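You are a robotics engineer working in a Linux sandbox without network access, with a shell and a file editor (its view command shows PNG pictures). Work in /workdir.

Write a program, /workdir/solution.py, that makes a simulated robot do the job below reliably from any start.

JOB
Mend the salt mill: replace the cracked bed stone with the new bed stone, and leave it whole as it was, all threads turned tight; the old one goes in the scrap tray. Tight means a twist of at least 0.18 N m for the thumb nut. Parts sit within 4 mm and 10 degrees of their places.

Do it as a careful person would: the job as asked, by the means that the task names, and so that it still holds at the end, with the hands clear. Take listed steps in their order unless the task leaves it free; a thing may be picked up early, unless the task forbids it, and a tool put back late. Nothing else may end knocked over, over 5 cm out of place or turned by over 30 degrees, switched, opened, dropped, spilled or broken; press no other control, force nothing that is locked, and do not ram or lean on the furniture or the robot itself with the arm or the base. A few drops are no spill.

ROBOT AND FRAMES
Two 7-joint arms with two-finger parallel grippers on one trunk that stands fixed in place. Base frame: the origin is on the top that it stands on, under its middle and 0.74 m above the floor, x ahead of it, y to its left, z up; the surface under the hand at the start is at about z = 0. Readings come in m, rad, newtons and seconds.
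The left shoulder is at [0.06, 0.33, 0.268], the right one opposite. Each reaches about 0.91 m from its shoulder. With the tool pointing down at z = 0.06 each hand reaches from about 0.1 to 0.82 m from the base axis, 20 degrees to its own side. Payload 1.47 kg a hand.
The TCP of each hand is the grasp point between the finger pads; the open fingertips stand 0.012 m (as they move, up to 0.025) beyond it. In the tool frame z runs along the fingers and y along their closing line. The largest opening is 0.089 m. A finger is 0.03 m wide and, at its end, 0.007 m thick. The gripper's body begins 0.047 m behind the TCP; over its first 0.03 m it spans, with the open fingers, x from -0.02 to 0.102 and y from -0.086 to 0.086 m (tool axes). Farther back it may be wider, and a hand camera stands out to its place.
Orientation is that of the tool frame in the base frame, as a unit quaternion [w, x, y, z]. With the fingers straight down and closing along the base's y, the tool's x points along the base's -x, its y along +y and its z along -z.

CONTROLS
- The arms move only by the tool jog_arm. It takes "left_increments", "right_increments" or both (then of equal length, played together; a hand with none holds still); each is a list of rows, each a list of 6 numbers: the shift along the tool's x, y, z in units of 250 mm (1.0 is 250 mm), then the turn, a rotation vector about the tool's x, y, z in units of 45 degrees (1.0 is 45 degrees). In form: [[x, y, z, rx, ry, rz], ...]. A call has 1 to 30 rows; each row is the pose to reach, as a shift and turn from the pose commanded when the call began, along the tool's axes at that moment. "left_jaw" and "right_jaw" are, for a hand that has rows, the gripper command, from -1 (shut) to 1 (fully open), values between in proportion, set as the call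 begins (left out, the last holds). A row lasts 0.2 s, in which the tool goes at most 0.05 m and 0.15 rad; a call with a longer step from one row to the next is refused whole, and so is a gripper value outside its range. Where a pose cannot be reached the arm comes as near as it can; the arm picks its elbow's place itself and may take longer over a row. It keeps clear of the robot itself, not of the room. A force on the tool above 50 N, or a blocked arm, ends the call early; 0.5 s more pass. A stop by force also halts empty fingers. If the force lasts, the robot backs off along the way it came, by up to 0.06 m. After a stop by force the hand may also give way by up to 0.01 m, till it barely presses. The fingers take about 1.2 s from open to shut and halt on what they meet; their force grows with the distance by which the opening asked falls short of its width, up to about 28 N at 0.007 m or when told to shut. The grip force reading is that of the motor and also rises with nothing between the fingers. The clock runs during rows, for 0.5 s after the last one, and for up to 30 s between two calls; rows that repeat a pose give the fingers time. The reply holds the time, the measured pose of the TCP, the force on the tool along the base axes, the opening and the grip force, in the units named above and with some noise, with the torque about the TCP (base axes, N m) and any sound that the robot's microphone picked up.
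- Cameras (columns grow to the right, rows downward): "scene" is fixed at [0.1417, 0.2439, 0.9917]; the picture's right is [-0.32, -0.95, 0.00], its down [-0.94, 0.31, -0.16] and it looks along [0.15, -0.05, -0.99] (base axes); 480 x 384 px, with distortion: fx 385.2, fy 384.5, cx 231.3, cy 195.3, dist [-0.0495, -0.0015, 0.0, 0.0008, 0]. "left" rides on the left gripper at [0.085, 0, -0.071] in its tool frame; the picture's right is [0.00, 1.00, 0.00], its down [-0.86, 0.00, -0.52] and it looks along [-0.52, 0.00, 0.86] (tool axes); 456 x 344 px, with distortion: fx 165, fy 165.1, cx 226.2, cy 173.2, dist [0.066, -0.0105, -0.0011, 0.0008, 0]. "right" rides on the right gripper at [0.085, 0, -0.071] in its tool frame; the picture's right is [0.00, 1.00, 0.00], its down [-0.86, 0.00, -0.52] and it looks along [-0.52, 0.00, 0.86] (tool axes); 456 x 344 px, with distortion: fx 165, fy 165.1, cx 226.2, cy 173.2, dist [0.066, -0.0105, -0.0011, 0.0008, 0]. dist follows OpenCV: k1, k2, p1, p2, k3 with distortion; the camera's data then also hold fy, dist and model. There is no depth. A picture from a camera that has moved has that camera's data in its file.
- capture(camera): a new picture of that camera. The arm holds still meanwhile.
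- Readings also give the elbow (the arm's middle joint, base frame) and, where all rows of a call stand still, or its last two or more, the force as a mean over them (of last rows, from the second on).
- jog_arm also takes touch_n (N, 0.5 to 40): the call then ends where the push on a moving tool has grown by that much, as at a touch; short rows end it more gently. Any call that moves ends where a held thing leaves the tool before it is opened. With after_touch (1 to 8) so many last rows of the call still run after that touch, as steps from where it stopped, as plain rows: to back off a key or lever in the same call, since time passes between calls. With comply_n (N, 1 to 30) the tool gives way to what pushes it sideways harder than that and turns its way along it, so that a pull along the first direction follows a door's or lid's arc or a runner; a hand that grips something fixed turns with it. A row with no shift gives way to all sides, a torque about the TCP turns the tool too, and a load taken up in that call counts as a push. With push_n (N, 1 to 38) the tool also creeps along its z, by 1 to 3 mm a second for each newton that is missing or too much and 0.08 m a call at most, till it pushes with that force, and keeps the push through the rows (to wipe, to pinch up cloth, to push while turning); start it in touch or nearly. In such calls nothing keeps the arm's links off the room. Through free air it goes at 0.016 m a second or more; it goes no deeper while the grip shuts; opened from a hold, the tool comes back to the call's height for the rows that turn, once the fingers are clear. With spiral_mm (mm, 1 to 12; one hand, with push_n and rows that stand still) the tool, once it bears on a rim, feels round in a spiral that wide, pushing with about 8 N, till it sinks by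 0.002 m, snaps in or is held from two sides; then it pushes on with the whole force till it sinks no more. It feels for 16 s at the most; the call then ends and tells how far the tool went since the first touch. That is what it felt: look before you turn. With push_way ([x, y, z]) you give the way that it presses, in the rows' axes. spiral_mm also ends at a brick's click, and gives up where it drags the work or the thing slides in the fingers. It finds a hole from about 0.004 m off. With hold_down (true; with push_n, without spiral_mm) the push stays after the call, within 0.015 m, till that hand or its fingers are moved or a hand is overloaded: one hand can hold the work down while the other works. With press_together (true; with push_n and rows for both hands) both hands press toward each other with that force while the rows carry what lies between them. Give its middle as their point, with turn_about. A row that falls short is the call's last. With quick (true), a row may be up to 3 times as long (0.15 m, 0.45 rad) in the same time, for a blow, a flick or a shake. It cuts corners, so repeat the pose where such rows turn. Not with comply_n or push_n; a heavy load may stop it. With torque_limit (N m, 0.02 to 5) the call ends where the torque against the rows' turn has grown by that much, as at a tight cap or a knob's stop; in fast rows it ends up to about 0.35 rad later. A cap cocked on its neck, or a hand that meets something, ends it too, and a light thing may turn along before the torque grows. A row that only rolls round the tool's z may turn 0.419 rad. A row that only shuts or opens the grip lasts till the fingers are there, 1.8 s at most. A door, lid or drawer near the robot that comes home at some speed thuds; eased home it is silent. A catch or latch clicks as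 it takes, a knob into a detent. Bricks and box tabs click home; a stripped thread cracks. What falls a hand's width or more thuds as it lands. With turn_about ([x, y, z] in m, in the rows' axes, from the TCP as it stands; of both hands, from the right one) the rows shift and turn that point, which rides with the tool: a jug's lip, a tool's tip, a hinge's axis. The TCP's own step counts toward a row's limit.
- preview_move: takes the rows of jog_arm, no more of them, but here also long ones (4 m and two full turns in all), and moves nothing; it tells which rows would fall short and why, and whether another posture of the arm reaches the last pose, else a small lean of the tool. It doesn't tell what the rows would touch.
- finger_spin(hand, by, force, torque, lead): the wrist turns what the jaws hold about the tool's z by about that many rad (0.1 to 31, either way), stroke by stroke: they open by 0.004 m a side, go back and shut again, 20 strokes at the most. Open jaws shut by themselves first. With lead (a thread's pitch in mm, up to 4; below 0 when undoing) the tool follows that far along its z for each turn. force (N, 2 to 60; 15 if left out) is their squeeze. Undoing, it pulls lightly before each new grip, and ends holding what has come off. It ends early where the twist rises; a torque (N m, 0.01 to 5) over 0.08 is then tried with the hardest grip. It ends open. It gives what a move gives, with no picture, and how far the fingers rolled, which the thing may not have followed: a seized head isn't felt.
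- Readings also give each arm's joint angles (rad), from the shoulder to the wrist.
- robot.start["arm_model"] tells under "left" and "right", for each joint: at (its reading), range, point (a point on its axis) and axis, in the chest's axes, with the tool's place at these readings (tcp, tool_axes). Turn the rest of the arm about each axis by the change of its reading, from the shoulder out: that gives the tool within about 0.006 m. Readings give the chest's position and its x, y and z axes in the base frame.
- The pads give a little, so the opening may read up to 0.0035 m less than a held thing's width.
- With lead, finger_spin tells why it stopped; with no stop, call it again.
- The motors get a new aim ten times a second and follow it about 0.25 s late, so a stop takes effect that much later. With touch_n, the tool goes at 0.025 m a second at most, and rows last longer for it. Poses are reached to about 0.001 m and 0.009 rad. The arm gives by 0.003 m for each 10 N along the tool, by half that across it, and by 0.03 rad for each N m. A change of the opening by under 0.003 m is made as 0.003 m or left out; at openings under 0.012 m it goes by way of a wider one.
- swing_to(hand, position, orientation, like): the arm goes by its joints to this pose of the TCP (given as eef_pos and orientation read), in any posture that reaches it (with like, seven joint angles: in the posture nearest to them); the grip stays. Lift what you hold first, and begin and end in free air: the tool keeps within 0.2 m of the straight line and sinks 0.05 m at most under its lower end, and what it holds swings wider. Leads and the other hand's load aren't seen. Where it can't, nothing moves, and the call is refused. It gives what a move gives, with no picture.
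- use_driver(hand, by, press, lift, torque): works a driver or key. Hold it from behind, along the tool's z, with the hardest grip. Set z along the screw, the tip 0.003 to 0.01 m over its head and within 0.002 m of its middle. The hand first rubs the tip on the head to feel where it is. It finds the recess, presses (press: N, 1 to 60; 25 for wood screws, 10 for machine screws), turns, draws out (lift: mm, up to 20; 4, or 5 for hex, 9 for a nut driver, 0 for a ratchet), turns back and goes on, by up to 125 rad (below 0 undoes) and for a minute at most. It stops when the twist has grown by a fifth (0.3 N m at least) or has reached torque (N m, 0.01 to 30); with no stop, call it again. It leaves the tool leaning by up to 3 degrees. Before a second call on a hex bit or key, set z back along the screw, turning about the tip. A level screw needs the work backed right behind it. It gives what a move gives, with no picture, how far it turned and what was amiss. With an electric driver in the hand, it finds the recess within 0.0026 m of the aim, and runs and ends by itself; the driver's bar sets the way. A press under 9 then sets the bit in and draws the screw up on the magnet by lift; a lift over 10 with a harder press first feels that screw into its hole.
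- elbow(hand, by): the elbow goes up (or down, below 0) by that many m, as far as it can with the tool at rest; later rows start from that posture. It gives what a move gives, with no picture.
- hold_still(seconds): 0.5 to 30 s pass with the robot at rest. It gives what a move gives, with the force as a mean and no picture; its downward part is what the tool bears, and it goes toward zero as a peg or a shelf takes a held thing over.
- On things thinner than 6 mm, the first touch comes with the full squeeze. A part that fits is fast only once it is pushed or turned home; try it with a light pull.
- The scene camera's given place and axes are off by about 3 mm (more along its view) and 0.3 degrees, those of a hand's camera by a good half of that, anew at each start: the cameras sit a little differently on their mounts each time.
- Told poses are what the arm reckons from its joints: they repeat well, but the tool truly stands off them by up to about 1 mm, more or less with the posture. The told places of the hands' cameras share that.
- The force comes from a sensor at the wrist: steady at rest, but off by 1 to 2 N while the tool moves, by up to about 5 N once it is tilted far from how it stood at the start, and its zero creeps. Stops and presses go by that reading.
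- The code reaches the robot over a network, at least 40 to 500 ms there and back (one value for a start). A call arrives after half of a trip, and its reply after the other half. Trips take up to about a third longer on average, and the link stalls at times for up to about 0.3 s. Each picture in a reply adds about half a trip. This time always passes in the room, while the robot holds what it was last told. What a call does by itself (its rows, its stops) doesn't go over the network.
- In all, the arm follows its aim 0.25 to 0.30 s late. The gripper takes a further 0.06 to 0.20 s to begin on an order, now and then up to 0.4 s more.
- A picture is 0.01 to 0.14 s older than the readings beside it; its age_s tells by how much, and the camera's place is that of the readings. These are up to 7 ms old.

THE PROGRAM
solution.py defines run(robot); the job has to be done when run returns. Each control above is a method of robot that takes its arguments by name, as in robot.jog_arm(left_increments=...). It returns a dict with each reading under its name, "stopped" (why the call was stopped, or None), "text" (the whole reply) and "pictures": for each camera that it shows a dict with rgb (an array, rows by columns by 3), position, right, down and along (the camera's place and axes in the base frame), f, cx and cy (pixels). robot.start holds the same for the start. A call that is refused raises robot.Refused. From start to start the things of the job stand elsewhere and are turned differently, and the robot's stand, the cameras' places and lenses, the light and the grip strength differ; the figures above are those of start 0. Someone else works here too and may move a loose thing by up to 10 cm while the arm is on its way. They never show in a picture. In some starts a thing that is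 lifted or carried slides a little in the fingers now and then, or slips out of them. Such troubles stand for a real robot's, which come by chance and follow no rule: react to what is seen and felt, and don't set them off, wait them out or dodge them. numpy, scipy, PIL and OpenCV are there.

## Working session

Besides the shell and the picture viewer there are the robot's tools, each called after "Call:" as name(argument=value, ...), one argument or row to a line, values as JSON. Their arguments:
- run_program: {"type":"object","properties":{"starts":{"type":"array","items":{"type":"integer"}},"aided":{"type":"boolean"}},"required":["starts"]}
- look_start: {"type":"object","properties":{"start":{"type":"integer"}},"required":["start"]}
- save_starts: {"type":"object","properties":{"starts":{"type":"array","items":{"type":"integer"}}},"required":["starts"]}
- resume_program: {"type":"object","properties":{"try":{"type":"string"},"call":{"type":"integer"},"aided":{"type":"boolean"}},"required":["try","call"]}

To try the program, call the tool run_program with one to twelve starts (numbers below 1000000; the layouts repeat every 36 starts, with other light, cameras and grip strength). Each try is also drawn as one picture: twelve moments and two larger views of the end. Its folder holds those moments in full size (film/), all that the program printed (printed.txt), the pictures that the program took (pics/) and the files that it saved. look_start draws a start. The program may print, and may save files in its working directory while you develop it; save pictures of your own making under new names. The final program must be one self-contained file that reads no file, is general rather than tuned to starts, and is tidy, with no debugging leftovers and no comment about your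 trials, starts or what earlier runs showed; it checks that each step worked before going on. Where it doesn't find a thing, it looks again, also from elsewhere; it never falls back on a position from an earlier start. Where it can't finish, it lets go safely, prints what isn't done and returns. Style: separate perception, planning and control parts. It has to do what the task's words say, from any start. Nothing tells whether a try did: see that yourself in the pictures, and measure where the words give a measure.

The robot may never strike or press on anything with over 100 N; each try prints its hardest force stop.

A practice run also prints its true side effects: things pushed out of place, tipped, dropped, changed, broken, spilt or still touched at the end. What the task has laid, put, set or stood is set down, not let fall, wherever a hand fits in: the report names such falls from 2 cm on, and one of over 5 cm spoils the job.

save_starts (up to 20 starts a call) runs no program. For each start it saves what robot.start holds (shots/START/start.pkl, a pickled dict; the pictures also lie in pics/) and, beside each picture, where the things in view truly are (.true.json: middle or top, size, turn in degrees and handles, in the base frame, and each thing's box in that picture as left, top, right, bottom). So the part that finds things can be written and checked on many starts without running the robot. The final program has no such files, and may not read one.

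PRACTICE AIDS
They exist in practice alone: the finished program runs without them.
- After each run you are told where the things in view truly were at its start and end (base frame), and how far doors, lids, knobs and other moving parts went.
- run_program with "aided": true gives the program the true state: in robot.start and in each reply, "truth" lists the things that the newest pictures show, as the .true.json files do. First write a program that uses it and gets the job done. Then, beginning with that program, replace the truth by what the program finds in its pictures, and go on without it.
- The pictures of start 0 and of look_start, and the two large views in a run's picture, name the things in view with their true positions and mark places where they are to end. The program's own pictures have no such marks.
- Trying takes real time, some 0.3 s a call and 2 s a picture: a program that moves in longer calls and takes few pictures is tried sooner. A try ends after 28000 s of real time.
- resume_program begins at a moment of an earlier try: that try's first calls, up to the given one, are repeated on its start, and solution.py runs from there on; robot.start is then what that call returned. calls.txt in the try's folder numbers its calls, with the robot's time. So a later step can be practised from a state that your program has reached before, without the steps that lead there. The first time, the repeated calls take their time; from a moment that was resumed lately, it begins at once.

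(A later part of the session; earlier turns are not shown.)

```bash
cd /workdir && ls && ls src dev && wc -l src/*.py dev/*.py && cat src/a_head.py
```

```text
dev
pics
runs
shots
solution.py
src
start0
dev:
build.py
cam.py
e1.py
e2.py
e3.py
fake.py
fakeall.sh
lib0.py
log.sh
m0.png
m1.png
m2.png
mont.py
plan_test.py
stub.py
t.py
t2.py
tab.py
tail.py
v.png
why.sh

src:
a_head.py
c_plan.py
d_control.py
  102 src/a_head.py
  361 src/c_plan.py
  548 src/d_control.py
   15 dev/build.py
   37 dev/cam.py
   19 dev/e1.py
   20 dev/e2.py
   25 dev/e3.py
   75 dev/fake.py
  104 dev/lib0.py
   15 dev/mont.py
   35 dev/plan_test.py
   45 dev/stub.py
   12 dev/t.py
   43 dev/t2.py
   12 dev/tab.py
   69 dev/tail.py
 1537 total
"""Mend the salt mill: strip it, scrap the cracked bed stone, fit the new one and rebuild it.

Lengths are in metres and angles in radians, in the robot's base frame.
A *place* is (x, y, z, yaw): the middle of a thing's underside and its turn about the vertical.
A *pose* of a hand is (x, y, z, yaw, tilt): its TCP, the bearing that its camera looks along,
and how far it leans away from the camera's side.
"""
from contextlib import suppress
from dataclasses import dataclass
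from functools import partial
from itertools import chain, product

import cv2
import numpy as np
from scipy.spatial.transform import Rotation

# =============================================================================================
# The things of the job, and geometry that all parts share
# =============================================================================================


@dataclass(frozen=True)
class Part:
    """A loose part of the mill, and how the fingers take it."""
    name: str
    radius: float        # of its round body
    height: float
    seat: float          # height of its underside on the mill
    width: float         # between the pads
    opening: float       # of the fingers on their way to it
    grip_up: float       # TCP over its underside
    grip_ahead: float = 0.0
    tilt: float = 0.0    # bed stones lie too deep for an upright hand: its palm would meet the spindle
    fits: int = 0        # in how many turns it goes on the spindle; 0 for any

    @property
    def hover(self):
        """The TCP's height where ways begin and end: the part clears the spindle, and a stretched arm still reaches."""
        return min(0.14 + self.grip_up, 0.176)

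    @property
    def footprint(self):
        """The radius of table that it takes up round the fingers."""
        return 0.05 if self.fits == 1 else self.radius


NUT = Part('thumb nut', 0.014, 0.016, 0.100, 0.0275, 0.046, 0.0270)
CRANK = Part('crank', 0.012, 0.012, 0.088, 0.014, 0.036, 0.0270, grip_ahead=0.031, fits=1)
HOPPER = Part('hopper', 0.0385, 0.061, 0.026, 0.077, 0.0888, 0.048)
RUNNER = Part('runner stone', 0.0275, 0.020, 0.046, 0.055, 0.072, 0.027, fits=4)
OLD_STONE = Part('cracked bed stone', 0.028, 0.020, 0.026, 0.056, 0.072, 0.0343, 0.005, np.radians(35))
NEW_STONE = Part('new bed stone', 0.028, 0.020, 0.026, 0.056, 0.072, 0.0343, 0.005, np.radians(35))

SPINDLE_TOP = 0.116
THREAD_LENGTH, PITCH = 0.006, 0.001
KNOB_REACH, KNOB_RADIUS, KNOB_TOP = 0.070, 0.011, 0.036     # from the underside of the crank's hub
BASE_HALF, BASE_TOP = 0.052, 0.026
PLATE_HALF = (0.075, 0.058)
TRAY_HALF, TRAY_RIM, TRAY_FLOOR = 0.060, 0.020, 0.004
LEAFLET_HALF, LEAFLET_HIGH, LEAFLET_LEAN, LEAFLET_DEEP = 0.21, 0.265, 0.134, 0.193
FULL_OPENING = 0.0888


def wrap(angle):
    return (angle + np.pi) % (2 * np.pi) - np.pi


def turn_z(angle):
    """Rotation matrices about the vertical."""
    c, s = np.cos(angle), np.sin(angle)
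    o = np.zeros_like(c)
    return np.stack([c, -s, o, s, c, o, o, o, o + 1], -1).reshape(np.shape(c) + (3, 3))


def attitude(pose):
    """The tool's axes, as columns, for hand poses."""
    pose = np.asarray(pose, float)
    c, s = np.cos(pose[..., 4]), np.sin(pose[..., 4])
    o = np.zeros_like(c)
    lean = np.stack([-c, o, -s, o, o + 1, o, s, o, -c], -1).reshape(np.shape(c) + (3, 3))
    return turn_z(pose[..., 3]) @ lean


def pose_of(position, axes):
    """The hand pose for a TCP and the tool's axes."""
    yaw = np.arctan2(-axes[0, 1], axes[1, 1])
    fingers = axes[:, 2] @ turn_z(yaw)
    return np.r_[position, yaw, np.arctan2(-fingers[0], -fingers[2])]


def at_height(pose, z):
    """A copy of poses or places with another z."""
    moved = np.array(pose, float)
    moved[..., 2] = z
    return moved


def fingertip(gap):
    """How far the fingertips stand beyond the TCP: the fingers swing on links."""
    return np.sqrt(0.055 ** 2 - (gap / 2 - 0.0089) ** 2) - 0.030
```

```bash
cd /workdir && cat src/d_control.py
```

```text
# =============================================================================================
# Control: the arms' moves, and the steps of the job
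# =============================================================================================


class Mishap(Exception):
    """A step went wrong; a fresh attempt may mend it."""


class OutOfReach(Mishap):
    """The working arm has no way to a pose."""


class Arm:
    """One arm's readings and its plain moves."""
    STEP, TURN, ROLL = 0.045, 0.135, 0.40      # in a row: shift, turn, and turn about the tool's own axis

    def __init__(self, robot, side, room):
        self.robot, self.side = robot, side
        self.chain = Chain(robot.start['arm_model'][side], np.array(robot.start['chest position']))
        self.planner = Planner(self.chain, room)
        self.held = None
        self.hold = None           # the held part's place, from the TCP and along the hand's bearing
        self.read(robot.start)
        self.aim = self.position, self.axes        # the pose commanded, which rows are reckoned from

    def read(self, reply):
        self.position = np.array(reply[f'{self.side}_eef_pos'])
        self.axes = Rotation.from_quat(np.roll(reply[f'{self.side}_orientation'], -1)).as_matrix()
        self.q = np.array(reply[f'{self.side}_joint angles'])
        self.gap = reply[f'{self.side}_finger_gap']

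    @property
    def pose(self):
        return pose_of(self.position, self.axes)

    def balls(self):
        return self.chain.balls(self.q[None], hand_balls(self.gap))[0]

    def order(self, control, **arguments):
        try:
            reply = getattr(self.robot, control)(**arguments)
        except self.robot.Refused as refusal:
            raise Mishap(f'{control} was refused: {refusal}') from None
        self.read(reply)
        return reply

    def rows(self, poses):
        position, axes = self.aim
        turns = Rotation.from_matrix(axes.T @ attitude(poses)).as_rotvec()
        for before, turn in zip(turns, turns[1:]):
            if np.linalg.norm(turn - before) > np.pi:
                turn *= 1 - 2 * np.pi / (np.linalg.norm(turn) + 1e-9)
        return np.hstack([(poses[:, :3] - position) @ axes / 0.25, turns / (np.pi / 4)])

    def jog(self, rows, opening=None, **options):
        """Plays rows; tells whether they were stopped. Raises if the held part is gone."""
        options[f'{self.side}_increments'] = rows.tolist()
        if opening is not None:
            options[f'{self.side}_jaw'] = float(np.clip(2 * opening / FULL_OPENING - 1, -1, 1))
        stopped = bool(self.order('jog_arm', **options)['stopped'])
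        position, axes = self.aim
        self.settle(position + axes @ rows[-1, :3] * 0.25, axes @ Rotation.from_rotvec(rows[-1, 3:] * np.pi / 4).as_matrix())
        if self.held and self.gap < self.held.width - 0.006:
            part, self.held = self.held, None
            raise Mishap(f'the {part.name} left the fingers')
        return stopped

    def settle(self, position, axes):
        """The pose commanded lies between the one asked for and the one reached, or at the latter after a stop."""
        shift, twist = position - self.position, Rotation.from_matrix(axes @ self.axes.T).as_rotvec()
        self.aim = (self.position + 0.65 * shift * (np.abs(shift) < 0.0015),
                    Rotation.from_rotvec(0.65 * twist * (np.abs(twist).max() < 0.02)).as_matrix() @ self.axes)

    def follow(self, path, opening=None, step=STEP, **options):
        """Goes along poses at an even pace; tells whether it was stopped."""
        path = np.vstack([pose_of(*self.aim), path])
        path[:, 3] = np.unwrap(path[:, 3])
        legs = np.diff(path, axis=0)
        rows = np.maximum(np.linalg.norm(legs[:, :3], axis=1) / step, np.linalg.norm(legs[:, 3:], axis=1) / self.TURN)
        clock = np.r_[0, np.cumsum(rows + 1e-6)]
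        ticks = np.linspace(0, clock[-1], int(clock[-1]) + 2)[1:]
        poses = np.column_stack([np.interp(ticks, clock, column) for column in path.T])
        return any(self.jog(self.rows(some), opening, **options) for some in np.array_split(poses, len(poses) // 29 + 1))

    def is_at(self, pose):
        error = self.pose - pose
        return np.linalg.norm(error[:3]) < 0.003 and max(abs(wrap(error[3])), abs(error[4])) < 0.04

    def move(self, path, opening=None, step=STEP):
        """Goes through free air."""
        end = np.atleast_2d(path)[-1]
        if self.follow(path, opening, step):
            raise Mishap('the arm was stopped on its way')
        if not self.is_at(end) and (self.follow(end, step=0.02) or not self.is_at(end)):
            raise Mishap('the arm fell short of a pose')

    def feel(self, pose, force=4.0):
        """Goes gently toward a pose; tells whether it touched something."""
        return self.follow(pose, step=0.005, touch_n=force)

    def rise(self, z, step=STEP):
        if self.position[2] < z - 0.003:
            self.move(at_height(pose_of(*self.aim), z), step=step)

    def can_follow(self, path):
        try:
            return 'fall short' not in self.robot.preview_move(**{f'{self.side}_increments': self.rows(path).tolist()})['text']
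        except self.robot.Refused:
            return False

    def go(self, way, opening=None):
        """Takes a planned way, unless the robot foresees that it can't."""
        if not self.can_follow(np.vstack([way.path, way.target]) if way.swing is None else way.path):
            return False
        self.move(way.path, opening)
        if way.swing is not None:
            self.order('swing_to', hand=self.side, position=way.swing[:3].tolist(), like=way.posture.tolist(),
                       orientation=np.roll(Rotation.from_matrix(attitude(way.swing)).as_quat(), 1).tolist())
            self.settle(way.swing[:3], attitude(way.swing))
            if not self.is_at(way.swing):
                raise Mishap('the arm was stopped on its way')
        return True

    def roll(self, angle, lead=0.0, rate=ROLL, **options):
        """Turns the upright hand anticlockwise, rising by lead for each turn. Gives the angle made, and any stop."""
        turns = np.linspace(0, angle, int(abs(angle) / rate) + 2)[1:]
        rows = np.outer(turns, [0, 0, -lead / (2 * np.pi) / 0.25, 0, 0, -4 / np.pi])
        q, yaw = self.q, self.pose[3]
        stopped = self.jog(rows, **options)
        roughly = self.chain.forward(q[None])[3][0, :, 2] @ (self.q - q)
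        return roughly + wrap(self.pose[3] - yaw - roughly), stopped

    def search_hole(self, force):
        """Presses straight down and feels round until the held part sinks."""
        self.jog(np.zeros((2, 6)), push_n=force, spiral_mm=4, push_way=(-self.aim[1][2]).tolist())
        self.aim = self.position, self.axes

    def grip(self, part, place):
        self.jog(np.zeros((1, 6)), 0.0)
        if abs(self.gap - part.width) > 0.0045:
            self.release(part.opening)
            raise Mishap(f'the fingers did not close on the {part.name}')
        self.held = part
        self.hold = np.r_[(place[:3] - self.position) @ turn_z(self.pose[3]), place[3] - self.pose[3]]

    def release(self, opening):
        self.held = None
        self.jog(np.zeros((1, 6)), opening)

    def held_place(self):
        yaw = self.pose[3]
        return np.r_[self.position + turn_z(yaw) @ self.hold[:3], yaw + self.hold[3]]


class Job:
    """The steps of the job. Each checks its own result and raises a Mishap if that is amiss."""
    ATTEMPTS = 5
    TOP_OF_THINGS = 0.07       # the tallest loose thing on the table stays under this height
    THREAD_TURNS = THREAD_LENGTH / PITCH

    def __init__(self, robot):
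        self.robot = robot
        self.room = Room()
        self.arm, self.other = (Arm(robot, side, self.room) for side in ('left', 'right'))
        self.room.feet = [self.arm.chain.foot, self.other.chain.foot]
        self.room.resting_arm = self.other.balls()
        self.eyes = Eyes(self.room)
        self.bare = None           # points of bare table
        self.stance = {}           # the hand's yaw that each seat on the mill was emptied with

    def steps(self):
        steps = [('find the things', self.survey), ('measure the mill', self.get_ready)]
        steps += [(f'take the {part.name} off', partial(self.move, part, self.lay_aside))
                  for part in (NUT, CRANK, HOPPER, RUNNER)]
        steps += [(f'scrap the {OLD_STONE.name}', partial(self.move, OLD_STONE, self.scrap))]
        steps += [(f'fit the {part.name}', partial(self.move, part, self.mount))
                  for part in (NEW_STONE, RUNNER, HOPPER, CRANK)]
        return steps + [(f'screw the {NUT.name} tight', partial(self.move, NUT, self.screw_on)),
                        ('take the hand clear', self.stand_clear)]

    def attempt(self, step):
        """Does a step, afresh after each mishap; tells whether it is done."""
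        for _ in range(self.ATTEMPTS):
            try:
                step()
                return True
            except Mishap as mishap:
                print(f'Mishap: {mishap}.')
                self.back_off()
        return False

    def back_off(self):
        """Straight up, to where the planned ways begin."""
        arm = self.arm
        with suppress(Mishap):
            if not arm.held and arm.gap < 0.01:
                arm.release(0.03)
            arm.rise((arm.held or NUT).hover, step=0.01)

    def give_up(self):
        """Sets down what is held and takes the hand clear."""
        if self.arm.held:
            self.attempt(lambda: self.arm.held and self.lay_aside(self.arm.held))
        if self.arm.held:
            with suppress(Mishap):
                self.arm.feel(at_height(self.arm.pose, 0.02))
                self.arm.release(FULL_OPENING)
        self.attempt(self.stand_clear)

    def stand_clear(self):
        arm = self.arm
        arm.rise(NUT.hover)
        self.take_way(arm.planner.detours(arm.q, arm.pose, arm.pose, hand_balls(arm.gap)))

    # ---- getting about, and looking ---------------------------------------------------------

    def swap_arms(self):
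        self.arm, self.other = self.other, self.arm
        self.room.resting_arm = self.other.balls()

    def take_way(self, ways, opening=None):
        """Takes the first of the ways that the robot can follow, and gives its target; None if there is none."""
        return next((way.target for way in ways[:6] if self.arm.go(way, opening)), None)

    def travel(self, targets, hover, ignore=(), extra_cost=0.0, opening=None):
        """Brings the hand to the hover height over the best of the targets, and gives that one."""
        arm = self.arm
        hand = hand_balls(opening or arm.gap, arm.held)
        if not np.isfinite(arm.planner.stances(targets, hover, hand, ignore)[0]).any():
            raise OutOfReach('the hand cannot stand there')
        for detours in range(3):
            if detours:
                self.take_way(arm.planner.detours(arm.q, arm.pose, targets[0], hand))
            target = self.take_way(arm.planner.ways(arm.q, arm.pose, targets, hover, hand, ignore, extra_cost), opening)
            if target is not None:
                if not arm.is_at(at_height(target, hover)):
                    arm.move(at_height(target, hover))
                return target
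        raise OutOfReach('no clear way was found')

    def ways_to_rest(self):
        return self.arm.planner.ways_to_rest(self.arm.q, self.arm.pose, self.other.chain.foot)

    def hand_over(self):
        """Takes the working arm out of the way, and goes on with the other."""
        self.take_way(self.ways_to_rest())
        self.swap_arms()

    def choose_arm(self):
        """Goes on with the arm that has the easier job once the other is out of its way."""
        efforts = []
        for _ in range(2):
            rest = [way.posture for way in self.ways_to_rest()] + [self.arm.q]
            efforts.append(self.other.planner.effort(self.arm.chain.balls(rest[0][None], hand_balls(FULL_OPENING))[0]))
            self.swap_arms()
        if efforts[1] < efforts[0]:
            self.swap_arms()
        self.hand_over()

    def view(self, camera, picture):
        return self.eyes.view(camera, picture, np.vstack([self.arm.balls(), self.other.balls()]))

    def look(self):
        side = self.arm.side
        return self.view(side, self.robot.capture(camera=side)['pictures'][side])

    def look_round(self, middle):
        """Yields views of the table: of a point from three sides, then of the ground round it."""
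        aims = [(middle, self.arm.pose[3] + k * 2 * np.pi / 3 + np.linspace(-0.8, 0.8, 5)) for k in range(3)]
        aims += [(middle + 0.25 * turn_z(k * np.pi / 3)[:2, 0], np.arange(12) * np.pi / 6) for k in range(6)]
        for point, yaws in aims:
            targets = np.array([[*(point - 0.03 * turn_z(yaw)[:2, 0]), 0.26, yaw, 0.0] for yaw in yaws])
            try:
                self.travel(targets, 0.26, opening=None if self.arm.held else FULL_OPENING)
            except Mishap:
                continue
            yield self.look()

    def survey_views(self):
        """Yields the first pictures, then views all round from where the hands stand, then from farther off."""
        yield [self.view(camera, picture) for camera, picture in self.robot.start['pictures'].items()]
        for _ in range(2):
            for _ in range(2):
                with suppress(Mishap):
                    self.travel(at_height(self.arm.pose + [[0, 0, 0, 2 * np.pi / 3, 0]], 0.38), 0.38)
                    yield [self.look()]
            self.swap_arms()
        for _ in range(2):
            yield from ([view] for view in self.look_round(self.arm.chain.foot * [1, 0.3] + [0.2, 0]))
            self.swap_arms()

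    def survey(self):
        views = []
        for more in self.survey_views():
            views += more
            if self.eyes.survey(views):
                return
        raise Mishap('not all things were found')

    def search(self, find, middle):
        """Looks here, and then round about, until find gives a place."""
        for view in chain([self.look()], self.look_round(middle[:2])):
            place = find(view)
            if place is not None:
                return place
        raise Mishap('a thing could not be found')

    def get_ready(self):
        """Chooses the arm for the work, and measures the mill and that hand's camera in views from all sides."""
        room = self.room
        self.choose_arm()
        arm, height = self.arm, SPINDLE_TOP + 0.03
        target = self.travel(grasp_poses(NUT, room.places[NUT]), NUT.hover, ['mill'], opening=FULL_OPENING)
        views = [self.look()]
        self.eyes.measure_mill(views)
        arm.move(np.r_[room.mill[:2], height, target[3:]])
        low, high = arm.planner.spin_range(arm.q, arm.pose, hand_balls(FULL_OPENING))
        angles = (low + high) / 2 + min(high - low, 1.5 * np.pi) * np.linspace(0.5, -0.5, 4)
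        for angle in np.diff(angles, prepend=0.0):
            arm.roll(angle)
            views.append(self.look())
        if not self.eyes.measure_mill(views):
            raise Mishap('the mill could not be measured')
        self.bare = self.eyes.bare_table(views)

    # ---- taking parts -----------------------------------------------------------------------

    def move(self, part, put):
        if not self.arm.held:
            self.take(part)
        put(part)

    def take(self, part):
        arm, room = self.arm, self.room
        hover = part.hover
        if room.is_mounted(part):
            target = self.travel(grasp_poses(part, room.places[part]), hover, ['mill'], opening=part.opening)
            self.stance[part.seat, part.tilt] = target[3]
            arm.move(at_height(target, max(target[2] + 0.03, SPINDLE_TOP + 0.025)))
        else:
            target = self.close_in(part)
        if arm.feel(target, 5.0):
            raise Mishap(f'the fingers met something on their way to the {part.name}')
        if part is NUT and room.is_mounted(part):
            self.unscrew()
        else:
            arm.grip(part, room.places[part])
        mounted = room.is_mounted(part)
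        del room.places[part]
        arm.rise(hover, step=0.012 if mounted else 0.03)

    def close_in(self, part):
        """Brings the open fingers just over a part on the table, wherever it now is. Gives the pose to grip in."""
        arm, room = self.arm, self.room
        hover = part.hover
        for _ in range(5):
            place = room.places[part]
            targets = grasp_poses(part, place)
            yaw = self.travel(targets, hover, [part], self.onward_cost(part, targets[:, 3] - place[3]), part.opening)[3]
            for near in (False, True):
                seen = self.eyes.find(part, self.look(), place)
                if seen is None:
                    arm.rise(hover)
                    seen = self.search(lambda view: self.eyes.find(part, view, place), place)
                    room.places[part] = seen
                    break
                moved = np.linalg.norm(seen[:3] - place[:3]) + 0.05 * abs(wrap(seen[3] - place[3]))
                room.places[part] = place = seen
                target = grasp_poses(part, place, None if part is CRANK else [yaw])[0]
                if moved > (0.010 if near else 0.020):
                    break
                if near:
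                    arm.move(at_height(target, arm.position[2]))
                    return target
                arm.move(at_height(target, self.TOP_OF_THINGS + part.grip_up))
                if arm.feel(at_height(target, target[2] + 0.03), 5.0):
                    break
            arm.rise(hover)
        raise Mishap(f'the {part.name} could not be reached')

    def seat_poses(self, part, hold):
        """Poses that put a held part on its seat, and a cost for each that favours its turn as it was."""
        count = part.fits or 24
        turns = wrap(np.arange(count) * 2 * np.pi / count)
        poses = grasp_poses(part, at_height(self.room.mill, part.seat), self.room.mill[3] + turns - hold[3], hold[:3])
        if part in (HOPPER, RUNNER):
            return poses, 3.0 * (np.abs(turns) > 0.1)
        return poses, 0.3 * np.abs(wrap(poses[:, 3] - self.stance.get((part.seat, part.tilt), poses[:, 3])))

    def onward_cost(self, part, turns):
        """For grips at these turns to a part: what it will cost to put it back on the mill as it was."""
        if part not in (HOPPER, RUNNER):
            return 0.0
        poses = grasp_poses(part, at_height(self.room.mill, part.seat), self.room.mill[3] + turns)
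        cost, _ = self.arm.planner.stances(poses, part.hover, hand_balls(part.opening), ['mill'])
        return np.minimum(cost, 4.0) + 0.2 * np.abs(wrap(poses[:, 3] - self.stance.get((part.seat, 0.0), 0.0)))

    # ---- putting parts down -----------------------------------------------------------------

    def check_hold(self, view):
        """Sees how the part lies in the fingers now."""
        arm = self.arm
        seen = self.eyes.find_held(arm.held, view, arm.held_place(), arm.pose[3])
        if seen is None:
            return False
        arm.hold = np.r_[(seen[:3] - arm.position) @ turn_z(arm.pose[3]), seen[3] - arm.pose[3]]
        return True

    def set_down(self, target, floor):
        """Lowers the held part until it stands at a height, and lets go of it."""
        arm, part = self.arm, self.arm.held
        arm.move(at_height(target, self.TOP_OF_THINGS + part.grip_up))
        if not arm.feel(at_height(target, floor - arm.hold[2] - 0.006), 3.0) or arm.held_place()[2] > floor + 0.008:
            raise Mishap(f'the {part.name} did not come to stand where it should')
        self.room.places[part] = at_height(arm.held_place(), floor)
        arm.release(part.opening)
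        arm.rise(part.hover)

    def lay_aside(self, part):
        arm = self.arm
        spots, costs = arm.planner.spots(part, self.bare)
        if not len(spots):
            raise Mishap('no free spot is known')
        yaws = arm.pose[3] + np.arange(6) * np.pi / 3
        targets = np.array([[*spot, -arm.hold[2], yaw, part.tilt] for spot in spots for yaw in yaws])
        target = self.travel(targets, part.hover, extra_cost=np.repeat(costs, len(yaws)))
        view = self.look()
        self.check_hold(view)
        if not self.eyes.is_bare(view, target[:2], part.footprint + 0.012):
            self.bare = self.bare[np.linalg.norm(self.bare[:, :2] - target[:2], axis=1) > 0.06]
            raise Mishap('the spot is no longer free')
        self.set_down(target, 0.0)

    def scrap(self, part):
        arm, room = self.arm, self.room
        for _ in range(4):
            floor = at_height(room.tray, TRAY_FLOOR)
            target = self.travel(grasp_poses(part, floor, offset=arm.hold[:3]), part.hover, ['tray'])
            room.tray = self.search(self.eyes.find_tray, floor)
            if np.linalg.norm(room.tray[:2] - floor[:2]) < 0.015 and arm.is_at(at_height(target, part.hover)):
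                break
        else:
            raise Mishap('the tray could not be reached')
        self.set_down(grasp_poses(part, at_height(room.tray, TRAY_FLOOR), target[3:4], arm.hold[:3])[0], TRAY_FLOOR)
        view = self.look()
        room.places[part] = self.eyes.find(part, view, room.places[part])
        if not room.is_scrapped(part):
            raise Mishap(f'the {part.name} is not in the tray')

    def lower_on_spindle(self, part, seat):
        """Slides the held part down the spindle until its underside is at a height."""
        arm = self.arm
        targets, costs = self.seat_poses(part, arm.hold)
        yaw = self.travel(targets, part.hover, ['mill'], costs)[3]
        if not self.check_hold(self.look()):
            raise Mishap(f'the {part.name} was not seen in the fingers')
        if part.fits:
            yaw -= wrap(part.fits * (yaw + arm.hold[3] - self.room.mill[3])) / part.fits
        target = grasp_poses(part, at_height(self.room.mill, seat), [yaw], arm.hold[:3])[0]
        arm.move(at_height(target, SPINDLE_TOP + 0.008 - arm.hold[2]))
        for _ in range(4):
            arm.feel(at_height(target, target[2] - 0.004))
            if arm.position[2] < target[2] + 0.0035:
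                return
            arm.search_hole(6.0)
            if arm.position[2] < target[2] + 0.002:
                return
            target[:2] = arm.position[:2]
        raise Mishap(f'the {part.name} did not go down the spindle')

    def mount(self, part):
        self.lower_on_spindle(part, part.seat)
        self.room.places[part] = at_height(self.room.mill, part.seat)
        self.arm.release(part.opening)
        self.arm.rise(part.hover, step=0.025)
        self.look()

    # ---- the thumb nut ----------------------------------------------------------------------

    def spin_range(self):
        low, high = self.arm.planner.spin_range(self.arm.q, self.arm.pose, hand_balls(NUT.width + 0.010))
        if high - low < 1.0:
            raise Mishap('there is no room to turn the nut')
        return low, high

    def regrip_nut(self, angle, turns_up):
        """Lets go of the nut, turns the hand and takes the nut again, so many turns above its seat."""
        arm = self.arm
        place = at_height(self.room.mill, NUT.seat + PITCH * np.clip(turns_up, 0, self.THREAD_TURNS))
        arm.release(NUT.width + 0.010)
        arm.roll(angle)
        arm.move(grasp_poses(NUT, place, [arm.pose[3]])[0])
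        arm.grip(NUT, place)

    def unscrew(self):
        """Turns the nut off its thread, and ends holding it."""
        arm, turns = self.arm, 0.0
        while turns < 2.5 * self.THREAD_TURNS:
            low, high = self.spin_range()
            left = 2 * np.pi * max(self.THREAD_TURNS + 0.3 - turns, 0.6)
            stroke = left / np.ceil(left / (high - low))
            self.regrip_nut((low + high - stroke) / 2, turns)
            made, stopped = arm.roll(stroke, PITCH)
            if stopped or made < stroke / 2:
                raise Mishap('the nut could not be turned')
            turns += made / (2 * np.pi)
            if turns > self.THREAD_TURNS:
                held_at = arm.pose
                if not arm.feel(at_height(held_at, held_at[2] + 0.006), 6.0):
                    return
                arm.move(held_at)
        raise Mishap('the nut did not come off')

    def screw_on(self, part):
        """Runs the nut down its thread, then turns it slowly until it twice withstands the full twist."""
        arm = self.arm
        self.lower_on_spindle(part, part.seat + THREAD_LENGTH + 0.0007)
        self.room.places[part] = at_height(self.room.mill, part.seat)
        turns, stops = 0.0, 0
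        for _ in range(40):
            low, _ = self.spin_range()
            if stops:
                made, stopped = arm.roll(max(low, -2.8), PITCH, 0.1, torque_limit=0.28)
            else:
                made, stopped = arm.roll(low, PITCH, torque_limit=0.16)
            turns, stops = turns - made / (2 * np.pi), stops + stopped
            print('screw', round(turns, 2), stops)
            if stops == 3 or turns > 2 * self.THREAD_TURNS:
                break
            low, high = self.spin_range()
            self.regrip_nut(np.clip(low + 3.0, 0, high) if stops else high, self.THREAD_TURNS - turns)
        arm.release(part.opening)
        if stops < 3 or turns < self.THREAD_TURNS - 1:
            raise Mishap('the nut did not come tight at the end of its thread')
        arm.rise(part.hover)
        self.look()


def run(robot):
    job = Job(robot)
    steps = job.steps()
    for done, (_, step) in enumerate(steps):
        if not job.attempt(step):
            job.give_up()
            print('Not done:', '; '.join(name for name, _ in steps[done:]))
            return
    print('The mill is mended, and the cracked stone lies in the scrap tray.')
```

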